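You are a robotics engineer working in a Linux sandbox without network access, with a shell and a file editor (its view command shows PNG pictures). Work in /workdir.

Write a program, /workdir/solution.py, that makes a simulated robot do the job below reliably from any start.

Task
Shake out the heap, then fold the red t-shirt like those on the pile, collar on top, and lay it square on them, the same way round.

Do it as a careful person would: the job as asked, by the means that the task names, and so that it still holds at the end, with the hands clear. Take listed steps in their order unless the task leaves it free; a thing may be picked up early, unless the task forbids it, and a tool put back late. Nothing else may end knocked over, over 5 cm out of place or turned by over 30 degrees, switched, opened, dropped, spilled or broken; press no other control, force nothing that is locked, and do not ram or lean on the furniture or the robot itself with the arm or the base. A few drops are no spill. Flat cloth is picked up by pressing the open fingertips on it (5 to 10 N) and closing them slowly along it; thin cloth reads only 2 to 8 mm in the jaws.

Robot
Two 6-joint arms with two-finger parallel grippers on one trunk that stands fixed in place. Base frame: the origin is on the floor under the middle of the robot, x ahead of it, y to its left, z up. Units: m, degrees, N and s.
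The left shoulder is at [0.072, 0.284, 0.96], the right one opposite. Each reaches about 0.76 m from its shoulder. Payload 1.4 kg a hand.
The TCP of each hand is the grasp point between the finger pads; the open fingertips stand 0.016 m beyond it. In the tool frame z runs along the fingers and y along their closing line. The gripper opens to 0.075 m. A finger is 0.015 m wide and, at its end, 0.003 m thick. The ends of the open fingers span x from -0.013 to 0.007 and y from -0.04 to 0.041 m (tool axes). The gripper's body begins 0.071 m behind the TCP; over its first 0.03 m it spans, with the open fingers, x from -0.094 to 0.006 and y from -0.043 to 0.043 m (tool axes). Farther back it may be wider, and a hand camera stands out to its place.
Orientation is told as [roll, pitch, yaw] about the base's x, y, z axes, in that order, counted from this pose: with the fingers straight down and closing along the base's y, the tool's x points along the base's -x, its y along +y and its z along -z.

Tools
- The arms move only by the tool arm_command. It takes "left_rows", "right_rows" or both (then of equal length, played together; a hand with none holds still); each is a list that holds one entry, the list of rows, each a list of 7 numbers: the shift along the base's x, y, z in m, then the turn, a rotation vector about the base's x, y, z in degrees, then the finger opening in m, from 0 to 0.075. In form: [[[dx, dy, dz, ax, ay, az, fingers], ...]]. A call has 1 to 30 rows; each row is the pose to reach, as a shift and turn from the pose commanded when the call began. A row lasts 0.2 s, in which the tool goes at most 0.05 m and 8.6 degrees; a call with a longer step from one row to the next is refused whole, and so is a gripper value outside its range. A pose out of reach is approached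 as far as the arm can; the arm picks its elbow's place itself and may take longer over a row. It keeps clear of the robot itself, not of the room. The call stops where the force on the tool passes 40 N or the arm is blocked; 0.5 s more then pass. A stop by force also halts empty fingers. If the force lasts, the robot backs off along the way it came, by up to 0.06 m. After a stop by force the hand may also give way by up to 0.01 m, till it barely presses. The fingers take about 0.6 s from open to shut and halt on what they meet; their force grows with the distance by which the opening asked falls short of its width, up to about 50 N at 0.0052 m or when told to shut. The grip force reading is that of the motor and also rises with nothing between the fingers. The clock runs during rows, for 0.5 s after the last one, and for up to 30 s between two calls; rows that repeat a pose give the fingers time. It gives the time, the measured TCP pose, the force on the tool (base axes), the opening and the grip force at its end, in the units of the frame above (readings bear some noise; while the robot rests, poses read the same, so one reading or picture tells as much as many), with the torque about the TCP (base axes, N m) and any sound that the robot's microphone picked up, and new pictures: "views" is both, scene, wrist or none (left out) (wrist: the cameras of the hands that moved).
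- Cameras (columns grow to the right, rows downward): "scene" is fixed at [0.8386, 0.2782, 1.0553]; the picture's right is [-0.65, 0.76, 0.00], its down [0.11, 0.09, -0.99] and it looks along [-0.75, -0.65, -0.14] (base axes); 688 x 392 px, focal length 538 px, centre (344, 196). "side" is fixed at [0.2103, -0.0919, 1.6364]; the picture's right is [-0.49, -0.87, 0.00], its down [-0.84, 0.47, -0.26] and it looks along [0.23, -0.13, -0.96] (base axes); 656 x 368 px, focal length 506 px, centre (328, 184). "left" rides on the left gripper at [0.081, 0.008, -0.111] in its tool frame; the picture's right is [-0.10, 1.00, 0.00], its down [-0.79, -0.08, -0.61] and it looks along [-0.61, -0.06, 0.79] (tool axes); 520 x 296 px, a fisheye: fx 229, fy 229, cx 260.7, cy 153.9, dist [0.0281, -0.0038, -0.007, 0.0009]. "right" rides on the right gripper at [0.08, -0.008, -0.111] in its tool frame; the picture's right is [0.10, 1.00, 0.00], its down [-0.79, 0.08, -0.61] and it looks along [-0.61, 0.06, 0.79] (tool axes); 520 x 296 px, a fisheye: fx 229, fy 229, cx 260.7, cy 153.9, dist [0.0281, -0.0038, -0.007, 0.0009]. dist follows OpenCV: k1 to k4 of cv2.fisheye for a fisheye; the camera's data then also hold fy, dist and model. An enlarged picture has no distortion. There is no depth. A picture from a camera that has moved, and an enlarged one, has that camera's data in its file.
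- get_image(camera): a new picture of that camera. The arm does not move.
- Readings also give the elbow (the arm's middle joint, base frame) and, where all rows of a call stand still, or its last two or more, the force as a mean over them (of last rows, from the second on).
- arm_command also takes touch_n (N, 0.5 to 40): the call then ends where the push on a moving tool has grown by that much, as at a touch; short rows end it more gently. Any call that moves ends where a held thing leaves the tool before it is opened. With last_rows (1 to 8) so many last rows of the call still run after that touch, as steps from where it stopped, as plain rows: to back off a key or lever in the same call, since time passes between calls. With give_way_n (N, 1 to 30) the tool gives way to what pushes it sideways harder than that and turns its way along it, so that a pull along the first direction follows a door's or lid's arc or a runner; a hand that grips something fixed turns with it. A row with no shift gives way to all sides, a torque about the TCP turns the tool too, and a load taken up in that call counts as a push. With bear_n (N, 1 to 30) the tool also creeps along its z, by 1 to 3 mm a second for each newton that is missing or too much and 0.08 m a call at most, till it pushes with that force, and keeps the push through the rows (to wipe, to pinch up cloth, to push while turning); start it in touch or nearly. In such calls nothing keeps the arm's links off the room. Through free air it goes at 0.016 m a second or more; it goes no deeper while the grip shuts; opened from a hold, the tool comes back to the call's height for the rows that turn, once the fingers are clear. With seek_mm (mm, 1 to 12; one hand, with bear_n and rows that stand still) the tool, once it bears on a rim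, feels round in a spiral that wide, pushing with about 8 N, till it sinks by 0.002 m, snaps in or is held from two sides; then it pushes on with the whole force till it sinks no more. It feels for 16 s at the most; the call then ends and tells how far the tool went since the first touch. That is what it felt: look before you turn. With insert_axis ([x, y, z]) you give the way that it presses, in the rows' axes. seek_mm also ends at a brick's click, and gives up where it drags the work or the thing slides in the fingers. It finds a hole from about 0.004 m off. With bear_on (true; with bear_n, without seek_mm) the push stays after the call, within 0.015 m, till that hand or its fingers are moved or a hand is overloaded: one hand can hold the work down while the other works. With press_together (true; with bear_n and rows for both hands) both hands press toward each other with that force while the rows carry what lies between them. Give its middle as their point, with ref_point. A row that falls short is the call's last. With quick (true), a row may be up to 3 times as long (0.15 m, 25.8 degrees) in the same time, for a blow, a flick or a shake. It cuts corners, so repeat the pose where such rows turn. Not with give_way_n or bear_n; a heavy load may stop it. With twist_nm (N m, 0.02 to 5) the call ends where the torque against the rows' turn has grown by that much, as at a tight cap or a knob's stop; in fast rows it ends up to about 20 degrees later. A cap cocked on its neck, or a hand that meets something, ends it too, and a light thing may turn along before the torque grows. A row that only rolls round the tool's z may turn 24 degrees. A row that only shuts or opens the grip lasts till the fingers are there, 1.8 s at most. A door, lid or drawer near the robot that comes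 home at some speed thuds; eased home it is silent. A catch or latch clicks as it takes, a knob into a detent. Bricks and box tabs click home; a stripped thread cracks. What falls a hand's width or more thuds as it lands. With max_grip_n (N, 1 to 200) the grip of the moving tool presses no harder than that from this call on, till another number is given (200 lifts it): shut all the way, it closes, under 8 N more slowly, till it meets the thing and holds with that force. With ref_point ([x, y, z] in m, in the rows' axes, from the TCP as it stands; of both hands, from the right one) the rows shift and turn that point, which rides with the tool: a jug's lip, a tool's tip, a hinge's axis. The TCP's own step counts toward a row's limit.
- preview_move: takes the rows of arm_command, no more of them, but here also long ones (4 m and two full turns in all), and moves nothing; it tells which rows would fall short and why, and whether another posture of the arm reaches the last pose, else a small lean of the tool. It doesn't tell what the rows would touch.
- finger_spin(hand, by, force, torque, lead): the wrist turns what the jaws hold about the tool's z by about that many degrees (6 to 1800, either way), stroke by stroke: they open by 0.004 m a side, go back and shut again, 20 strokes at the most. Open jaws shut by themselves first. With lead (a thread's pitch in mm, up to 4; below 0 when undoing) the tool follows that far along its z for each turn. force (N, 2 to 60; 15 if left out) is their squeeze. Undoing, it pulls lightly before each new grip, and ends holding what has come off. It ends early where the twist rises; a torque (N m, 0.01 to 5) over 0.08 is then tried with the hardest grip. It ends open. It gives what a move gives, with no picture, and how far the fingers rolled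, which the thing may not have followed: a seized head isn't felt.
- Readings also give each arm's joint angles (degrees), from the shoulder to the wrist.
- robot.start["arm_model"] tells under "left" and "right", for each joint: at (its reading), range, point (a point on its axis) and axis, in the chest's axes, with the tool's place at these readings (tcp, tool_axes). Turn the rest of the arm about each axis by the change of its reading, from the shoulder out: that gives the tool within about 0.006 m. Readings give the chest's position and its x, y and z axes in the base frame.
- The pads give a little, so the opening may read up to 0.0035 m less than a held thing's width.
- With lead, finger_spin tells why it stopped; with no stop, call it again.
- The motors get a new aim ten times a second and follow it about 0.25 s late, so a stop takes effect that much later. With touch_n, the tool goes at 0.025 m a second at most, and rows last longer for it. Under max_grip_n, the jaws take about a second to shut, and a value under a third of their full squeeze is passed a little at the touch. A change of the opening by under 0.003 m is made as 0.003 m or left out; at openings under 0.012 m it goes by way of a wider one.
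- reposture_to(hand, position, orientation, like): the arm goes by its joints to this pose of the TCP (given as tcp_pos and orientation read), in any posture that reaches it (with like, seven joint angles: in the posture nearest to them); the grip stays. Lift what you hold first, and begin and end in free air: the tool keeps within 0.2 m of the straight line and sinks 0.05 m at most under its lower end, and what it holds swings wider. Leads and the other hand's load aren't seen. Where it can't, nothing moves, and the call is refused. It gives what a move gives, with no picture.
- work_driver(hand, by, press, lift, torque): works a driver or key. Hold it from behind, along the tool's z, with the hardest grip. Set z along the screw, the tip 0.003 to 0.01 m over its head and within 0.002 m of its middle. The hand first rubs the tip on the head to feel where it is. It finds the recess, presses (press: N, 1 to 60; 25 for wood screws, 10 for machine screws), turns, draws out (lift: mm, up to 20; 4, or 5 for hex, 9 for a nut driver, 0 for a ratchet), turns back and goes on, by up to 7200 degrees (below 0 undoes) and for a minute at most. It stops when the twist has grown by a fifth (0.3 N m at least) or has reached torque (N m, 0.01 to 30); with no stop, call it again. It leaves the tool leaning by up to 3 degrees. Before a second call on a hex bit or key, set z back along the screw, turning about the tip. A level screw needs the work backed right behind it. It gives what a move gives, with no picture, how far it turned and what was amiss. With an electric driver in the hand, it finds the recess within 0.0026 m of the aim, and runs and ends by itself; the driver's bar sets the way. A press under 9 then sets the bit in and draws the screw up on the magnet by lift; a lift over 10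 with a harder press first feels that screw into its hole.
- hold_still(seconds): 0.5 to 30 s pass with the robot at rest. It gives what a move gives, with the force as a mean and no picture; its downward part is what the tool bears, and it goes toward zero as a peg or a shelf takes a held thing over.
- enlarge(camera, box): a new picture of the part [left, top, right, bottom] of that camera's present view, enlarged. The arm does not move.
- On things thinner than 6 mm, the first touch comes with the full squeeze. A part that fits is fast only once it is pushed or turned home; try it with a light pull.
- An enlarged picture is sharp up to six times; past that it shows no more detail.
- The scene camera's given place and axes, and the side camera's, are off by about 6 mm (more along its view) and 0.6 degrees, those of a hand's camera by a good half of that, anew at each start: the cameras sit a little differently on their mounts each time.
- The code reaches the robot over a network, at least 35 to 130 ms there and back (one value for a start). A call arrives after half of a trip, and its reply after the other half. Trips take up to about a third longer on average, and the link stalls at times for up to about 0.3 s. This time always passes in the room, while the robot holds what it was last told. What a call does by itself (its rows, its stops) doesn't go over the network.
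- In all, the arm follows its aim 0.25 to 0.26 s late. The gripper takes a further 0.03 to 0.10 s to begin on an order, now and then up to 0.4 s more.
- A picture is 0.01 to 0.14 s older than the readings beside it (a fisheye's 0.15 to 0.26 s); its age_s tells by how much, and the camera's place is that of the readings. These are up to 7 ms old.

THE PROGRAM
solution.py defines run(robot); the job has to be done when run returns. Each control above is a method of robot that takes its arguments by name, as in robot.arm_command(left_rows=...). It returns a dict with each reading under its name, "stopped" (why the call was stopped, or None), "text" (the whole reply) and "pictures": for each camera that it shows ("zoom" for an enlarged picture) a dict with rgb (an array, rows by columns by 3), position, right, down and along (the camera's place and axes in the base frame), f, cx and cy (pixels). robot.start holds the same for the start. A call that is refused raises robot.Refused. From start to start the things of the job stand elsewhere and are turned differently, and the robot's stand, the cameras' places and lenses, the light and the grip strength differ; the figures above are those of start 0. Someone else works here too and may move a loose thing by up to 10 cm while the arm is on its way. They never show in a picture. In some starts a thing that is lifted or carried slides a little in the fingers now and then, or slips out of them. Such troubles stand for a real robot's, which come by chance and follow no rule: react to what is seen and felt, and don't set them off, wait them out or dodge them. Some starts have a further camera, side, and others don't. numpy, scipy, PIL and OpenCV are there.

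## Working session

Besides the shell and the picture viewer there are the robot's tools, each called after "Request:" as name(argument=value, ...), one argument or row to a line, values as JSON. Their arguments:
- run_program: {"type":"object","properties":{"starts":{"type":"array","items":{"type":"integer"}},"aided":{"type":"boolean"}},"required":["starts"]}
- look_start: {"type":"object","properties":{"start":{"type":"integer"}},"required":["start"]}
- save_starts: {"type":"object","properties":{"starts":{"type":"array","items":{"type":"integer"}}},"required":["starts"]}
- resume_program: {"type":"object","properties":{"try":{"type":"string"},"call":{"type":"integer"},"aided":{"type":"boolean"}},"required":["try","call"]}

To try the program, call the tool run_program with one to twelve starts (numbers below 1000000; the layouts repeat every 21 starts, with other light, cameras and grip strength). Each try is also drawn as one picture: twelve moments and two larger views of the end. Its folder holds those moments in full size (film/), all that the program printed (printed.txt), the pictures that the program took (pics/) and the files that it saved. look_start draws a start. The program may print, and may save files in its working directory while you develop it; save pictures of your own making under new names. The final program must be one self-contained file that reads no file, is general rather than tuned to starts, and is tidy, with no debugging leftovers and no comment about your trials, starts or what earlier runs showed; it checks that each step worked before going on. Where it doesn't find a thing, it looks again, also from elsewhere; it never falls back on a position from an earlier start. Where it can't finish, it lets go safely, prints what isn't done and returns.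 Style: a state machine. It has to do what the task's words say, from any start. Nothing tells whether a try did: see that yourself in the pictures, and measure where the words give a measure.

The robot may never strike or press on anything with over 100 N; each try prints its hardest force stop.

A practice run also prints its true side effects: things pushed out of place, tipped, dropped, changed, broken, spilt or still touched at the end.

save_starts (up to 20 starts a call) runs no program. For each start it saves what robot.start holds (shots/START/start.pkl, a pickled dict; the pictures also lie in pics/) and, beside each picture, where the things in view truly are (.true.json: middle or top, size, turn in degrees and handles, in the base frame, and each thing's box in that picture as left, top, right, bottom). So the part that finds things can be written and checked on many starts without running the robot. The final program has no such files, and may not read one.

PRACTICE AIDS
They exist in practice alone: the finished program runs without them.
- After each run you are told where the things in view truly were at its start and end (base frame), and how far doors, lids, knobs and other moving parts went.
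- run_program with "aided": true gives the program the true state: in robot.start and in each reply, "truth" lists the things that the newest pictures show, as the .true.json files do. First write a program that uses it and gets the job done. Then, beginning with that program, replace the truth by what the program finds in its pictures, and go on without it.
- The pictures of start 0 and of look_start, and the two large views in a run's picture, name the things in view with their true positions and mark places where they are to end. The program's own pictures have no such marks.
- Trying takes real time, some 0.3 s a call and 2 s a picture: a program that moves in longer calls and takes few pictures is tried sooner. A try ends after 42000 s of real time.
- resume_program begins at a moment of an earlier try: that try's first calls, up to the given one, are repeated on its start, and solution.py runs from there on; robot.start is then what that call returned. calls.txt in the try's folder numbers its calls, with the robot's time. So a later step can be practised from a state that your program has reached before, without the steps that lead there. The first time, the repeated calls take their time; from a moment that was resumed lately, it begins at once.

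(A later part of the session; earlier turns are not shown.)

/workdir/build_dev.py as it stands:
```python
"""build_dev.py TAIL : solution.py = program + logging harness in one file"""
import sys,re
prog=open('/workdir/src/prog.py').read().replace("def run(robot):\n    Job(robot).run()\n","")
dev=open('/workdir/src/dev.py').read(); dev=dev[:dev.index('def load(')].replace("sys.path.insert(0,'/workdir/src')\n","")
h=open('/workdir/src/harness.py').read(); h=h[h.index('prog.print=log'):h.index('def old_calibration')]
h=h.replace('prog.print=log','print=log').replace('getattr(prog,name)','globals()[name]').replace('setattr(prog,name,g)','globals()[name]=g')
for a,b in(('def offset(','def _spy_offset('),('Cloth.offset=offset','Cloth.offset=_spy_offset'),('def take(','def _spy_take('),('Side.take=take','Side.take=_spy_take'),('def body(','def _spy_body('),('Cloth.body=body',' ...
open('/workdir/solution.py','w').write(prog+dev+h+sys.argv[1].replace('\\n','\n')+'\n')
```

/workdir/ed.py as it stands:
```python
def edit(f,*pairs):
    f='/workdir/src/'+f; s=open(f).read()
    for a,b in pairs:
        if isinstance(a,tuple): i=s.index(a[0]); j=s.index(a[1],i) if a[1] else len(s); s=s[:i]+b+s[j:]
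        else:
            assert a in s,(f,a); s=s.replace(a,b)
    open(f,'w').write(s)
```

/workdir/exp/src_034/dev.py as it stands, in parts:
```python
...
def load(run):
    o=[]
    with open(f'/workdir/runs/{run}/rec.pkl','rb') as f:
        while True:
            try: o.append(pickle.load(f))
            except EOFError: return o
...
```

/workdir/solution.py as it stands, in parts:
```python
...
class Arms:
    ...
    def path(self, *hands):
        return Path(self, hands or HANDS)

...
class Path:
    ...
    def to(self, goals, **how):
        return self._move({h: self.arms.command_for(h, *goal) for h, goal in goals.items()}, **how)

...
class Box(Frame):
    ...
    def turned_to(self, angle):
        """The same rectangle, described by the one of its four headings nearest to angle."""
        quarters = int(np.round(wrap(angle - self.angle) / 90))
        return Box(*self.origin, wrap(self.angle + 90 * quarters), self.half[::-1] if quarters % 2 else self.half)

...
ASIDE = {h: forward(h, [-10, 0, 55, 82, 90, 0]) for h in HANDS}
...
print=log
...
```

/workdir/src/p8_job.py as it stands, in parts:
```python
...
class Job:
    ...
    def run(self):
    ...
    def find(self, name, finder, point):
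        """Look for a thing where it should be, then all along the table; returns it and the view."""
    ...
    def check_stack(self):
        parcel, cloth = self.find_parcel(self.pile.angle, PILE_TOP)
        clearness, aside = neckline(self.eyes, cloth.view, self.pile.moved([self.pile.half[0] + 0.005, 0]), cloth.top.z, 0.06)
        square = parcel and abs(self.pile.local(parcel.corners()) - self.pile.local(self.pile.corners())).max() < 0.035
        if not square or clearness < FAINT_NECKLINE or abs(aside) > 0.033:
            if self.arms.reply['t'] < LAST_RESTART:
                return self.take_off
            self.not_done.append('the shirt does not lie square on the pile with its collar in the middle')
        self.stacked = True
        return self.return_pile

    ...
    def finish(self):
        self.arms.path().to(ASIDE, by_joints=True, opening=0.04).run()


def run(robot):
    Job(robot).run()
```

Request:
run_program(
  starts=[147,149,151,154,155,156,157,158,160,161,163,165],
)

```text
start 147: the program crashed; ended at 0 s after 0 calls; force stops 0; side effects: none; picture: runs/035_start147/film.png
truly, at the start (base frame, m): red t-shirt middle [0.406, -0.313, 0.774], its own corners (two of the hem, then the upper outer ends) [[0.34, -0.314, 0.742], [0.387, -0.317, 0.742], [0.435, -0.407, 0.741], [0.357, -0.241, 0.741]], the middle of its top edge [0.479, -0.313, 0.747], 19% lying open; folded yellow t-shirt middle [0.468, -0.65, 0.771], turned -88.0 degrees; cardboard flat middle [0.591, 0.096, 0.767], turned -113.0 degrees; folded blue t-shirt middle [0.468, -0.658, 0.75], turned -90.0 degrees
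truly, at the end (base frame, m): red t-shirt middle [0.406, -0.313, 0.774], its own corners (two of the hem, then the upper outer ends) [[0.34, -0.314, 0.742], [0.387, -0.317, 0.742], [0.435, -0.407, 0.741], [0.357, -0.241, 0.741]], the middle of its top edge [0.479, -0.313, 0.747], 19% lying open; folded yellow t-shirt middle [0.468, -0.65, 0.771], turned -88.0 degrees; cardboard flat middle [0.591, 0.096, 0.767], turned -113.0 degrees; folded blue t-shirt middle [0.468, -0.658, 0.75], turned -90.0 degrees
Traceback (most recent call last):
  File "solution.py", line 1884, in go
    try: job.run()
         ~~~~~~~^^
  File "solution.py", line 1441, in run
    state, self.troubles = state(), 0
                           ~~~~~^^
  File "solution.py", line 1876, in g
    log('==',name,'call',rec.n,'t %.0f'%job.arms.reply['t'],'min %.0f'%((time.time()-t0)/60))
    ~~~^^^^^^^^^^^^^^^^^^^^^^^^^^^^^^^^^^^^^^^^^^^^^^^^^^^^^^^^^^^^^^^^^^^^^^^^^^^^^^^^^^^^^^
  File "solution.py", line 1800, in log
    with open('log.txt','a') as f: print(*a,file=f)
                                   ~~~~~^^^^^^^^^^^
TypeError: log() got an unexpected keyword argument 'file'

During handling of the above exception, another exception occurred:

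Traceback (most recent call last):
  File "solution.py", line 1890, in run
    go(robot,minutes=160)
    ~~^^^^^^^^^^^^^^^^^^^
  File "solution.py", line 1887, in go
    import traceback; log(traceback.format_exc()); print('CRASH')
                      ~~~^^^^^^^^^^^^^^^^^^^^^^^^
  File "solution.py", line 1800, in log
    with open('log.txt','a') as f: print(*a,file=f)
                                   ~~~~~^^^^^^^^^^^
TypeError: log() got an unexpected keyword argument 'file'

start 149: the program crashed; ended at 0 s after 0 calls; force stops 0; side effects: none; picture: runs/035_start149/film.png
truly, at the start (base frame, m): red t-shirt middle [0.344, -0.377, 0.774], its own corners (two of the hem, then the upper outer ends) [[0.41, -0.376, 0.742], [0.363, -0.373, 0.742], [0.315, -0.283, 0.741], [0.393, -0.45, 0.741]], the middle of its top edge [0.271, -0.377, 0.747], 19% lying open; cardboard flat middle [0.493, 0.007, 0.767], turned -101.0 degrees
truly, at the end (base frame, m): red t-shirt middle [0.344, -0.377, 0.774], its own corners (two of the hem, then the upper outer ends) [[0.41, -0.376, 0.742], [0.363, -0.373, 0.742], [0.315, -0.283, 0.741], [0.393, -0.45, 0.741]], the middle of its top edge [0.271, -0.377, 0.747], 19% lying open; cardboard flat middle [0.493, 0.007, 0.767], turned -101.0 degrees
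Traceback (most recent call last):
  File "solution.py", line 1884, in go
    try: job.run()
         ~~~~~~~^^
  File "solution.py", line 1441, in run
    state, self.troubles = state(), 0
                           ~~~~~^^
  File "solution.py", line 1876, in g
    log('==',name,'call',rec.n,'t %.0f'%job.arms.reply['t'],'min %.0f'%((time.time()-t0)/60))
    ~~~^^^^^^^^^^^^^^^^^^^^^^^^^^^^^^^^^^^^^^^^^^^^^^^^^^^^^^^^^^^^^^^^^^^^^^^^^^^^^^^^^^^^^^
  File "solution.py", line 1800, in log
    with open('log.txt','a') as f: print(*a,file=f)
                                   ~~~~~^^^^^^^^^^^
TypeError: log() got an unexpected keyword argument 'file'

During handling of the above exception, another exception occurred:

Traceback (most recent call last):
  File "solution.py", line 1890, in run
    go(robot,minutes=160)
    ~~^^^^^^^^^^^^^^^^^^^
  File "solution.py", line 1887, in go
    import traceback; log(traceback.format_exc()); print('CRASH')
                      ~~~^^^^^^^^^^^^^^^^^^^^^^^^
  File "solution.py", line 1800, in log
    with open('log.txt','a') as f: print(*a,file=f)
                                   ~~~~~^^^^^^^^^^^
TypeError: log() got an unexpected keyword argument 'file'

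start 151: the program crashed; ended at 0 s after 0 calls; force stops 0; side effects: none; picture: runs/035_start151/film.png
truly, at the start (base frame, m): red t-shirt middle [0.456, -0.313, 0.774], its own corners (two of the hem, then the upper outer ends) [[0.39, -0.314, 0.742], [0.437, -0.317, 0.742], [0.485, -0.407, 0.741], [0.407, -0.24, 0.741]], the middle of its top edge [0.529, -0.313, 0.747], 19% lying open
truly, at the end (base frame, m): red t-shirt middle [0.456, -0.313, 0.774], its own corners (two of the hem, then the upper outer ends) [[0.39, -0.314, 0.742], [0.437, -0.317, 0.742], [0.485, -0.407, 0.741], [0.407, -0.24, 0.741]], the middle of its top edge [0.529, -0.313, 0.747], 19% lying open
Traceback (most recent call last):
  File "solution.py", line 1884, in go
    try: job.run()
         ~~~~~~~^^
  File "solution.py", line 1441, in run
    state, self.troubles = state(), 0
                           ~~~~~^^
  File "solution.py", line 1876, in g
    log('==',name,'call',rec.n,'t %.0f'%job.arms.reply['t'],'min %.0f'%((time.time()-t0)/60))
    ~~~^^^^^^^^^^^^^^^^^^^^^^^^^^^^^^^^^^^^^^^^^^^^^^^^^^^^^^^^^^^^^^^^^^^^^^^^^^^^^^^^^^^^^^
  File "solution.py", line 1800, in log
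    with open('log.txt','a') as f: print(*a,file=f)
                                   ~~~~~^^^^^^^^^^^
TypeError: log() got an unexpected keyword argument 'file'

During handling of the above exception, another exception occurred:

Traceback (most recent call last):
  File "solution.py", line 1890, in run
    go(robot,minutes=160)
    ~~^^^^^^^^^^^^^^^^^^^
  File "solution.py", line 1887, in go
    import traceback; log(traceback.format_exc()); print('CRASH')
                      ~~~^^^^^^^^^^^^^^^^^^^^^^^^
  File "solution.py", line 1800, in log
    with open('log.txt','a') as f: print(*a,file=f)
                                   ~~~~~^^^^^^^^^^^
TypeError: log() got an unexpected keyword argument 'file'

start 154: the program crashed; ended at 0 s after 0 calls; force stops 0; side effects: none; picture: runs/035_start154/film.png
truly, at the start (base frame, m): red t-shirt middle [0.306, -0.363, 0.774], its own corners (two of the hem, then the upper outer ends) [[0.24, -0.364, 0.742], [0.287, -0.367, 0.742], [0.335, -0.457, 0.741], [0.257, -0.29, 0.741]], the middle of its top edge [0.379, -0.363, 0.747], 19% lying open; cardboard flat middle [0.421, 0.017, 0.767], turned -108.0 degrees
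truly, at the end (base frame, m): red t-shirt middle [0.306, -0.363, 0.774], its own corners (two of the hem, then the upper outer ends) [[0.24, -0.364, 0.742], [0.287, -0.367, 0.742], [0.335, -0.457, 0.741], [0.257, -0.29, 0.741]], the middle of its top edge [0.379, -0.363, 0.747], 19% lying open; cardboard flat middle [0.421, 0.017, 0.767], turned -108.0 degrees
Traceback (most recent call last):
  File "solution.py", line 1884, in go
    try: job.run()
         ~~~~~~~^^
  File "solution.py", line 1441, in run
    state, self.troubles = state(), 0
                           ~~~~~^^
  File "solution.py", line 1876, in g
    log('==',name,'call',rec.n,'t %.0f'%job.arms.reply['t'],'min %.0f'%((time.time()-t0)/60))
    ~~~^^^^^^^^^^^^^^^^^^^^^^^^^^^^^^^^^^^^^^^^^^^^^^^^^^^^^^^^^^^^^^^^^^^^^^^^^^^^^^^^^^^^^^
  File "solution.py", line 1800, in log
    with open('log.txt','a') as f: print(*a,file=f)
                                   ~~~~~^^^^^^^^^^^
TypeError: log() got an unexpected keyword argument 'file'

During handling of the above exception, another exception occurred:

Traceback (most recent call last):
  File "solution.py", line 1890, in run
    go(robot,minutes=160)
    ~~^^^^^^^^^^^^^^^^^^^
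  File "solution.py", line 1887, in go
    import traceback; log(traceback.format_exc()); print('CRASH')
                      ~~~^^^^^^^^^^^^^^^^^^^^^^^^
  File "solution.py", line 1800, in log
    with open('log.txt','a') as f: print(*a,file=f)
                                   ~~~~~^^^^^^^^^^^
TypeError: log() got an unexpected keyword argument 'file'

start 155: the program crashed; ended at 0 s after 0 calls; force stops 0; side effects: none; picture: runs/035_start155/film.png
truly, at the start (base frame, m): red t-shirt middle [0.294, -0.327, 0.774], its own corners (two of the hem, then the upper outer ends) [[0.36, -0.326, 0.742], [0.313, -0.323, 0.742], [0.265, -0.233, 0.741], [0.343, -0.4, 0.741]], the middle of its top edge [0.221, -0.327, 0.747], 19% lying open; cardboard flat middle [0.456, 0.084, 0.767], turned -67.0 degrees; folded yellow t-shirt middle [0.401, -0.652, 0.771], turned -110.0 degrees; folded blue t-shirt middle [0.396, -0.657, 0.75], turned -112.0 degrees
truly, at the end (base frame, m): red t-shirt middle [0.294, -0.327, 0.774], its own corners (two of the hem, then the upper outer ends) [[0.36, -0.326, 0.742], [0.313, -0.323, 0.742], [0.265, -0.233, 0.741], [0.343, -0.4, 0.741]], the middle of its top edge [0.221, -0.327, 0.747], 19% lying open; cardboard flat middle [0.456, 0.084, 0.767], turned -67.0 degrees; folded yellow t-shirt middle [0.401, -0.652, 0.771], turned -110.0 degrees; folded blue t-shirt middle [0.396, -0.657, 0.75], turned -112.0 degrees
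Traceback (most recent call last):
  File "solution.py", line 1884, in go
    try: job.run()
         ~~~~~~~^^
  File "solution.py", line 1441, in run
    state, self.troubles = state(), 0
                           ~~~~~^^
  File "solution.py", line 1876, in g
    log('==',name,'call',rec.n,'t %.0f'%job.arms.reply['t'],'min %.0f'%((time.time()-t0)/60))
    ~~~^^^^^^^^^^^^^^^^^^^^^^^^^^^^^^^^^^^^^^^^^^^^^^^^^^^^^^^^^^^^^^^^^^^^^^^^^^^^^^^^^^^^^^
  File "solution.py", line 1800, in log
    with open('log.txt','a') as f: print(*a,file=f)
                                   ~~~~~^^^^^^^^^^^
TypeError: log() got an unexpected keyword argument 'file'

During handling of the above exception, another exception occurred:

Traceback (most recent call last):
  File "solution.py", line 1890, in run
    go(robot,minutes=160)
    ~~^^^^^^^^^^^^^^^^^^^
  File "solution.py", line 1887, in go
    import traceback; log(traceback.format_exc()); print('CRASH')
                      ~~~^^^^^^^^^^^^^^^^^^^^^^^^
  File "solution.py", line 1800, in log
    with open('log.txt','a') as f: print(*a,file=f)
                                   ~~~~~^^^^^^^^^^^
TypeError: log() got an unexpected keyword argument 'file'

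start 156: the program crashed; ended at 0 s after 0 calls; force stops 0; side effects: none; picture: runs/035_start156/film.png
truly, at the start (base frame, m): red t-shirt middle [0.344, -0.327, 0.774], its own corners (two of the hem, then the upper outer ends) [[0.41, -0.326, 0.742], [0.363, -0.323, 0.742], [0.315, -0.233, 0.741], [0.393, -0.4, 0.741]], the middle of its top edge [0.271, -0.327, 0.747], 19% lying open; cardboard flat middle [0.526, 0.038, 0.767], turned -81.0 degrees
truly, at the end (base frame, m): red t-shirt middle [0.344, -0.327, 0.774], its own corners (two of the hem, then the upper outer ends) [[0.41, -0.326, 0.742], [0.363, -0.323, 0.742], [0.315, -0.233, 0.741], [0.393, -0.4, 0.741]], the middle of its top edge [0.271, -0.327, 0.747], 19% lying open; cardboard flat middle [0.526, 0.038, 0.767], turned -81.0 degrees
Traceback (most recent call last):
  File "solution.py", line 1884, in go
    try: job.run()
         ~~~~~~~^^
  File "solution.py", line 1441, in run
    state, self.troubles = state(), 0
                           ~~~~~^^
  File "solution.py", line 1876, in g
    log('==',name,'call',rec.n,'t %.0f'%job.arms.reply['t'],'min %.0f'%((time.time()-t0)/60))
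    ~~~^^^^^^^^^^^^^^^^^^^^^^^^^^^^^^^^^^^^^^^^^^^^^^^^^^^^^^^^^^^^^^^^^^^^^^^^^^^^^^^^^^^^^^
  File "solution.py", line 1800, in log
    with open('log.txt','a') as f: print(*a,file=f)
                                   ~~~~~^^^^^^^^^^^
TypeError: log() got an unexpected keyword argument 'file'

During handling of the above exception, another exception occurred:

Traceback (most recent call last):
  File "solution.py", line 1890, in run
    go(robot,minutes=160)
    ~~^^^^^^^^^^^^^^^^^^^
  File "solution.py", line 1887, in go
    import traceback; log(traceback.format_exc()); print('CRASH')
                      ~~~^^^^^^^^^^^^^^^^^^^^^^^^
  File "solution.py", line 1800, in log
    with open('log.txt','a') as f: print(*a,file=f)
                                   ~~~~~^^^^^^^^^^^
TypeError: log() got an unexpected keyword argument 'file'

start 157: the program crashed; ended at 0 s after 0 calls; force stops 0; side effects: none; picture: runs/035_start157/film.png
truly, at the start (base frame, m): red t-shirt middle [0.444, -0.327, 0.774], its own corners (two of the hem, then the upper outer ends) [[0.51, -0.326, 0.742], [0.463, -0.323, 0.742], [0.415, -0.233, 0.741], [0.493, -0.4, 0.741]], the middle of its top edge [0.371, -0.327, 0.747], 19% lying open
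truly, at the end (base frame, m): red t-shirt middle [0.444, -0.327, 0.774], its own corners (two of the hem, then the upper outer ends) [[0.51, -0.326, 0.742], [0.463, -0.323, 0.742], [0.415, -0.233, 0.741], [0.493, -0.4, 0.741]], the middle of its top edge [0.371, -0.327, 0.747], 19% lying open
Traceback (most recent call last):
  File "solution.py", line 1884, in go
    try: job.run()
         ~~~~~~~^^
  File "solution.py", line 1441, in run
    state, self.troubles = state(), 0
                           ~~~~~^^
  File "solution.py", line 1876, in g
    log('==',name,'call',rec.n,'t %.0f'%job.arms.reply['t'],'min %.0f'%((time.time()-t0)/60))
    ~~~^^^^^^^^^^^^^^^^^^^^^^^^^^^^^^^^^^^^^^^^^^^^^^^^^^^^^^^^^^^^^^^^^^^^^^^^^^^^^^^^^^^^^^
  File "solution.py", line 1800, in log
    with open('log.txt','a') as f: print(*a,file=f)
                                   ~~~~~^^^^^^^^^^^
TypeError: log() got an unexpected keyword argument 'file'

During handling of the above exception, another exception occurred:

Traceback (most recent call last):
  File "solution.py", line 1890, in run
    go(robot,minutes=160)
    ~~^^^^^^^^^^^^^^^^^^^
  File "solution.py", line 1887, in go
    import traceback; log(traceback.format_exc()); print('CRASH')
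                      ~~~^^^^^^^^^^^^^^^^^^^^^^^^
  File "solution.py", line 1800, in log
    with open('log.txt','a') as f: print(*a,file=f)
                                   ~~~~~^^^^^^^^^^^
TypeError: log() got an unexpected keyword argument 'file'

start 158: the program crashed; ended at 0 s after 0 calls; force stops 0; side effects: none; picture: runs/035_start158/film.png
truly, at the start (base frame, m): red t-shirt middle [0.406, -0.313, 0.774], its own corners (two of the hem, then the upper outer ends) [[0.34, -0.314, 0.742], [0.387, -0.317, 0.742], [0.435, -0.407, 0.741], [0.357, -0.24, 0.741]], the middle of its top edge [0.479, -0.313, 0.747], 19% lying open; cardboard flat middle [0.533, 0.119, 0.767], turned -116.0 degrees
truly, at the end (base frame, m): red t-shirt middle [0.406, -0.313, 0.774], its own corners (two of the hem, then the upper outer ends) [[0.34, -0.314, 0.742], [0.387, -0.317, 0.742], [0.435, -0.407, 0.741], [0.357, -0.24, 0.741]], the middle of its top edge [0.479, -0.313, 0.747], 19% lying open; cardboard flat middle [0.533, 0.119, 0.767], turned -116.0 degrees
Traceback (most recent call last):
  File "solution.py", line 1884, in go
    try: job.run()
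         ~~~~~~~^^
  File "solution.py", line 1441, in run
    state, self.troubles = state(), 0
                           ~~~~~^^
  File "solution.py", line 1876, in g
    log('==',name,'call',rec.n,'t %.0f'%job.arms.reply['t'],'min %.0f'%((time.time()-t0)/60))
    ~~~^^^^^^^^^^^^^^^^^^^^^^^^^^^^^^^^^^^^^^^^^^^^^^^^^^^^^^^^^^^^^^^^^^^^^^^^^^^^^^^^^^^^^^
  File "solution.py", line 1800, in log
    with open('log.txt','a') as f: print(*a,file=f)
                                   ~~~~~^^^^^^^^^^^
TypeError: log() got an unexpected keyword argument 'file'

During handling of the above exception, another exception occurred:

Traceback (most recent call last):
  File "solution.py", line 1890, in run
    go(robot,minutes=160)
    ~~^^^^^^^^^^^^^^^^^^^
  File "solution.py", line 1887, in go
    import traceback; log(traceback.format_exc()); print('CRASH')
                      ~~~^^^^^^^^^^^^^^^^^^^^^^^^
  File "solution.py", line 1800, in log
    with open('log.txt','a') as f: print(*a,file=f)
                                   ~~~~~^^^^^^^^^^^
TypeError: log() got an unexpected keyword argument 'file'

start 160: the program crashed; ended at 0 s after 0 calls; force stops 0; side effects: none; picture: runs/035_start160/film.png
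truly, at the start (base frame, m): red t-shirt middle [0.356, -0.263, 0.774], its own corners (two of the hem, then the upper outer ends) [[0.29, -0.264, 0.742], [0.337, -0.267, 0.742], [0.385, -0.357, 0.741], [0.307, -0.19, 0.741]], the middle of its top edge [0.429, -0.263, 0.747], 19% lying open; cardboard flat middle [0.487, 0.104, 0.767], turned -97.0 degrees
truly, at the end (base frame, m): red t-shirt middle [0.356, -0.263, 0.774], its own corners (two of the hem, then the upper outer ends) [[0.29, -0.264, 0.742], [0.337, -0.267, 0.742], [0.385, -0.357, 0.741], [0.307, -0.19, 0.741]], the middle of its top edge [0.429, -0.263, 0.747], 19% lying open; cardboard flat middle [0.487, 0.104, 0.767], turned -97.0 degrees
Traceback (most recent call last):
  File "solution.py", line 1884, in go
    try: job.run()
         ~~~~~~~^^
  File "solution.py", line 1441, in run
    state, self.troubles = state(), 0
                           ~~~~~^^
  File "solution.py", line 1876, in g
    log('==',name,'call',rec.n,'t %.0f'%job.arms.reply['t'],'min %.0f'%((time.time()-t0)/60))
    ~~~^^^^^^^^^^^^^^^^^^^^^^^^^^^^^^^^^^^^^^^^^^^^^^^^^^^^^^^^^^^^^^^^^^^^^^^^^^^^^^^^^^^^^^
  File "solution.py", line 1800, in log
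    with open('log.txt','a') as f: print(*a,file=f)
                                   ~~~~~^^^^^^^^^^^
TypeError: log() got an unexpected keyword argument 'file'

During handling of the above exception, another exception occurred:

Traceback (most recent call last):
  File "solution.py", line 1890, in run
    go(robot,minutes=160)
    ~~^^^^^^^^^^^^^^^^^^^
  File "solution.py", line 1887, in go
    import traceback; log(traceback.format_exc()); print('CRASH')
                      ~~~^^^^^^^^^^^^^^^^^^^^^^^^
  File "solution.py", line 1800, in log
    with open('log.txt','a') as f: print(*a,file=f)
                                   ~~~~~^^^^^^^^^^^
TypeError: log() got an unexpected keyword argument 'file'

start 161: the program crashed; ended at 0 s after 0 calls; force stops 0; side effects: none; picture: runs/035_start161/film.png
truly, at the start (base frame, m): red t-shirt middle [0.294, -0.377, 0.774], its own corners (two of the hem, then the upper outer ends) [[0.36, -0.376, 0.742], [0.313, -0.373, 0.742], [0.265, -0.283, 0.741], [0.343, -0.45, 0.741]], the middle of its top edge [0.221, -0.377, 0.747], 19% lying open; cardboard flat middle [0.484, -0.007, 0.767], turned -91.0 degrees; folded yellow t-shirt middle [0.455, -0.719, 0.771], turned -105.0 degrees; folded blue t-shirt middle [0.451, -0.728, 0.75], turned -108.0 degrees
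truly, at the end (base frame, m): red t-shirt middle [0.294, -0.377, 0.774], its own corners (two of the hem, then the upper outer ends) [[0.36, -0.376, 0.742], [0.313, -0.373, 0.742], [0.265, -0.283, 0.741], [0.343, -0.45, 0.741]], the middle of its top edge [0.221, -0.377, 0.747], 19% lying open; cardboard flat middle [0.484, -0.007, 0.767], turned -91.0 degrees; folded yellow t-shirt middle [0.455, -0.719, 0.771], turned -105.0 degrees; folded blue t-shirt middle [0.451, -0.728, 0.75], turned -108.0 degrees
Traceback (most recent call last):
  File "solution.py", line 1884, in go
    try: job.run()
         ~~~~~~~^^
  File "solution.py", line 1441, in run
    state, self.troubles = state(), 0
                           ~~~~~^^
  File "solution.py", line 1876, in g
    log('==',name,'call',rec.n,'t %.0f'%job.arms.reply['t'],'min %.0f'%((time.time()-t0)/60))
    ~~~^^^^^^^^^^^^^^^^^^^^^^^^^^^^^^^^^^^^^^^^^^^^^^^^^^^^^^^^^^^^^^^^^^^^^^^^^^^^^^^^^^^^^^
  File "solution.py", line 1800, in log
    with open('log.txt','a') as f: print(*a,file=f)
                                   ~~~~~^^^^^^^^^^^
TypeError: log() got an unexpected keyword argument 'file'

During handling of the above exception, another exception occurred:

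Traceback (most recent call last):
  File "solution.py", line 1890, in run
    go(robot,minutes=160)
    ~~^^^^^^^^^^^^^^^^^^^
  File "solution.py", line 1887, in go
    import traceback; log(traceback.format_exc()); print('CRASH')
                      ~~~^^^^^^^^^^^^^^^^^^^^^^^^
  File "solution.py", line 1800, in log
    with open('log.txt','a') as f: print(*a,file=f)
                                   ~~~~~^^^^^^^^^^^
TypeError: log() got an unexpected keyword argument 'file'

start 163: the program crashed; ended at 0 s after 0 calls; force stops 0; side effects: none; picture: runs/035_start163/film.png
truly, at the start (base frame, m): red t-shirt middle [0.356, -0.313, 0.774], its own corners (two of the hem, then the upper outer ends) [[0.29, -0.314, 0.742], [0.337, -0.317, 0.742], [0.385, -0.407, 0.741], [0.307, -0.241, 0.741]], the middle of its top edge [0.429, -0.313, 0.747], 19% lying open; cardboard flat middle [0.535, 0.071, 0.767], turned -106.0 degrees
truly, at the end (base frame, m): red t-shirt middle [0.356, -0.313, 0.774], its own corners (two of the hem, then the upper outer ends) [[0.29, -0.314, 0.742], [0.337, -0.317, 0.742], [0.385, -0.407, 0.741], [0.307, -0.241, 0.741]], the middle of its top edge [0.429, -0.313, 0.747], 19% lying open; cardboard flat middle [0.535, 0.071, 0.767], turned -106.0 degrees
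Traceback (most recent call last):
  File "solution.py", line 1884, in go
    try: job.run()
         ~~~~~~~^^
  File "solution.py", line 1441, in run
    state, self.troubles = state(), 0
                           ~~~~~^^
  File "solution.py", line 1876, in g
    log('==',name,'call',rec.n,'t %.0f'%job.arms.reply['t'],'min %.0f'%((time.time()-t0)/60))
    ~~~^^^^^^^^^^^^^^^^^^^^^^^^^^^^^^^^^^^^^^^^^^^^^^^^^^^^^^^^^^^^^^^^^^^^^^^^^^^^^^^^^^^^^^
  File "solution.py", line 1800, in log
    with open('log.txt','a') as f: print(*a,file=f)
                                   ~~~~~^^^^^^^^^^^
TypeError: log() got an unexpected keyword argument 'file'

During handling of the above exception, another exception occurred:

Traceback (most recent call last):
  File "solution.py", line 1890, in run
    go(robot,minutes=160)
    ~~^^^^^^^^^^^^^^^^^^^
  File "solution.py", line 1887, in go
    import traceback; log(traceback.format_exc()); print('CRASH')
                      ~~~^^^^^^^^^^^^^^^^^^^^^^^^
  File "solution.py", line 1800, in log
    with open('log.txt','a') as f: print(*a,file=f)
                                   ~~~~~^^^^^^^^^^^
TypeError: log() got an unexpected keyword argument 'file'

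start 165: the program crashed; ended at 0 s after 0 calls; force stops 0; side effects: none; picture: runs/035_start165/film.png
truly, at the start (base frame, m): red t-shirt middle [0.506, -0.263, 0.774], its own corners (two of the hem, then the upper outer ends) [[0.44, -0.264, 0.742], [0.487, -0.267, 0.742], [0.535, -0.357, 0.741], [0.457, -0.19, 0.741]], the middle of its top edge [0.579, -0.263, 0.747], 19% lying open
truly, at the end (base frame, m): red t-shirt middle [0.506, -0.263, 0.774], its own corners (two of the hem, then the upper outer ends) [[0.44, -0.264, 0.742], [0.487, -0.267, 0.742], [0.535, -0.357, 0.741], [0.457, -0.19, 0.741]], the middle of its top edge [0.579, -0.263, 0.747], 19% lying open
Traceback (most recent call last):
  File "solution.py", line 1884, in go
    try: job.run()
         ~~~~~~~^^
  File "solution.py", line 1441, in run
    state, self.troubles = state(), 0
                           ~~~~~^^
  File "solution.py", line 1876, in g
    log('==',name,'call',rec.n,'t %.0f'%job.arms.reply['t'],'min %.0f'%((time.time()-t0)/60))
    ~~~^^^^^^^^^^^^^^^^^^^^^^^^^^^^^^^^^^^^^^^^^^^^^^^^^^^^^^^^^^^^^^^^^^^^^^^^^^^^^^^^^^^^^^
  File "solution.py", line 1800, in log
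    with open('log.txt','a') as f: print(*a,file=f)
                                   ~~~~~^^^^^^^^^^^
TypeError: log() got an unexpected keyword argument 'file'

During handling of the above exception, another exception occurred:

Traceback (most recent call last):
  File "solution.py", line 1890, in run
    go(robot,minutes=160)
    ~~^^^^^^^^^^^^^^^^^^^
  File "solution.py", line 1887, in go
    import traceback; log(traceback.format_exc()); print('CRASH')
                      ~~~^^^^^^^^^^^^^^^^^^^^^^^^
  File "solution.py", line 1800, in log
    with open('log.txt','a') as f: print(*a,file=f)
                                   ~~~~~^^^^^^^^^^^
TypeError: log() got an unexpected keyword argument 'file'
```

```bash
cd /workdir; python3 - <<'E'
import sys; sys.path.insert(0,'/workdir')
from ed import edit
edit('dev.py',("f: print(*a,file=f)","f: f.write(' '.join(map(str,a))+'\\n')"))
edit('p8_job.py',
 ("""        self.arms.path().to(ASIDE, by_joints=True, opening=0.04).run()
""","""        \"\"\"With both hands well clear, see that the shirt has stayed on the pile.\"\"\"
        if not self.stacked:
            self.arms.path().to(ASIDE, by_joints=True, opening=0.04).run()
            return None
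        stack = self.find('pile', find_stack, self.pile.origin)[0].turned_to(self.pile.angle)
        if (stack.half - self.pile.half).max() > 0.022:
            self.not_done.append('the shirt does not lie square on the pile')
        return None
"""),
 ("""            self.not_done.append('the shirt does not lie square on the pile with its collar in the middle')
""","""            self.not_done.append('the shirt is not folded neatly with its collar in the middle')
"""))
E
python3 build.py; python3 build_dev.py 'def run(robot):\n    go(robot,minutes=160)'
cat > replay.py <<'E'
"""replay.py RUN : runs solution.py against the recorded replies, as far as the calls are of the same kind"""
import sys,os,runpy; sys.path.insert(0,'/workdir/src')
from dev import load
L=load(sys.argv[1]); d='/tmp/replay_'+sys.argv[1]; os.makedirs(d,exist_ok=True); os.chdir(d); os.system('rm -f *')
class End(BaseException): pass
class R:
    class Refused(Exception): pass
    start=L[0][3]; n=0
    def __getattr__(s,name):
        def call(**kw):
            s.n+=1
            if s.n>=len(L) or L[s.n][1]!=name or kw.get('views')!=L[s.n][2].get('views'): raise End(f'diverged at {s.n}/{len(L)}')
            return L[s.n][3]
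        return call
try: runpy.run_path('/workdir/solution.py')['run'](R()); print('ran to the end')
except End as e: print(e)
E
python3 replay.py 034_start138; tail -5 /tmp/replay_034_start138/log.txt | cut -c1-200;  python3 replay.py 034_start127; tail -12 /tmp/replay_034_start127/log.txt | cut -c1-200
```

```text
diverged at 76/98
== take_off call 74 t 283 min 0
#75 t285.5 0s | r [ 0.42  -0.166  1.351] F[2 0 1] w0.0 g44 
     truth red [0.413, -0.208, 0.796] [[0.479, -0.137, 0.792], [0.461, -0.297, 0.791], [0.476, -0.206, 0.789], [0.439, -0.205, 0.787]] [0.536, -0.212, 0.783] 0.31 0.825
    find_cloth . . -> area 0.050 len 0.256 hem 0.31
  >> move_to_middle .
diverged at 51/98
    find_cloth . . -> area 0.069 len 0.426 hem 0.00
    body Frame([0.303 0.    2.432]) half 0.083 neck [ 0.41  -0.018] sleeves [0.084, 0.092] 
    widths 1 [0.085, 0.089, 0.093, 0.095, 0.095, 0.095]
    widths -1 [0.081, 0.081, 0.077, 0.079, 0.077, 0.077]
  > fold_hem_to_collar . . Frame([0.303 0.    0.061]) 0.245
#47 t174.8 0s | l [0.31  0.074 0.807] F[-2  1  1] w45.2 g0 | r [ 0.319 -0.071  0.807] F[-2 -2  1] w45.2 g0 
     truth red [0.529, 0.006, 0.748] [[0.304, -0.026, 0.763], [0.32, 0.015, 0.757], [0.623, 0.013, 0.758], [0.617, 0.043, 0.768]] [0.722, -0.002, 0.742] 0.48 0.777
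    offset left [0.315 0.066 0.742] [ 0.004 -0.   ]
    offset right [ 0.318 -0.062  0.742] [0.002 0.   ]
#48 t177.4 0s | l [0.324 0.066 0.76 ] F[-2  2  8] w45.2 g0 | r [ 0.332 -0.062  0.763] F[-3 -2  8] w45.2 g0 
#49 t184.9 0s | l [0.317 0.071 0.769] F[ 3 -2 -3] w6.1 g7 | r [ 0.322 -0.068  0.769] F[ 1  1 -2] w5.5 g10 
#50 t190.8 0s | l [0.528 0.152 0.891] F[ 7 -1  0] w29.9 g0 | r [ 0.525 -0.152  0.892] F[ 5  2 -1] w30.4 g0 
```

```bash
cd /workdir && ls && wc -l src/*.py
```

```text
build.py
build_dev.py
calib_an.py
coll.py
ed.py
exp
fake.py
hand_masks.pkl
layouts.py
log.txt
mont.py
pics
replay.py
res.py
runs
seq.py
shots
show.py
smoke.py
solution.py
src
st.py
start0
tools_tmp
top.py
tops.py
view
vs2.py
vsearch.py
   194 src/base.py
    41 src/dev.py
    91 src/e_common.py
    71 src/harness.py
   185 src/p1_geom.py
   141 src/p2_arms.py
   270 src/p3_cam.py
   114 src/p4_things.py
   187 src/p5_shirt.py
   324 src/p6_moves.py
   186 src/p7_slide.py
   397 src/p8_job.py
  1804 src/prog.py
    42 src/x33.py
  4047 total
```

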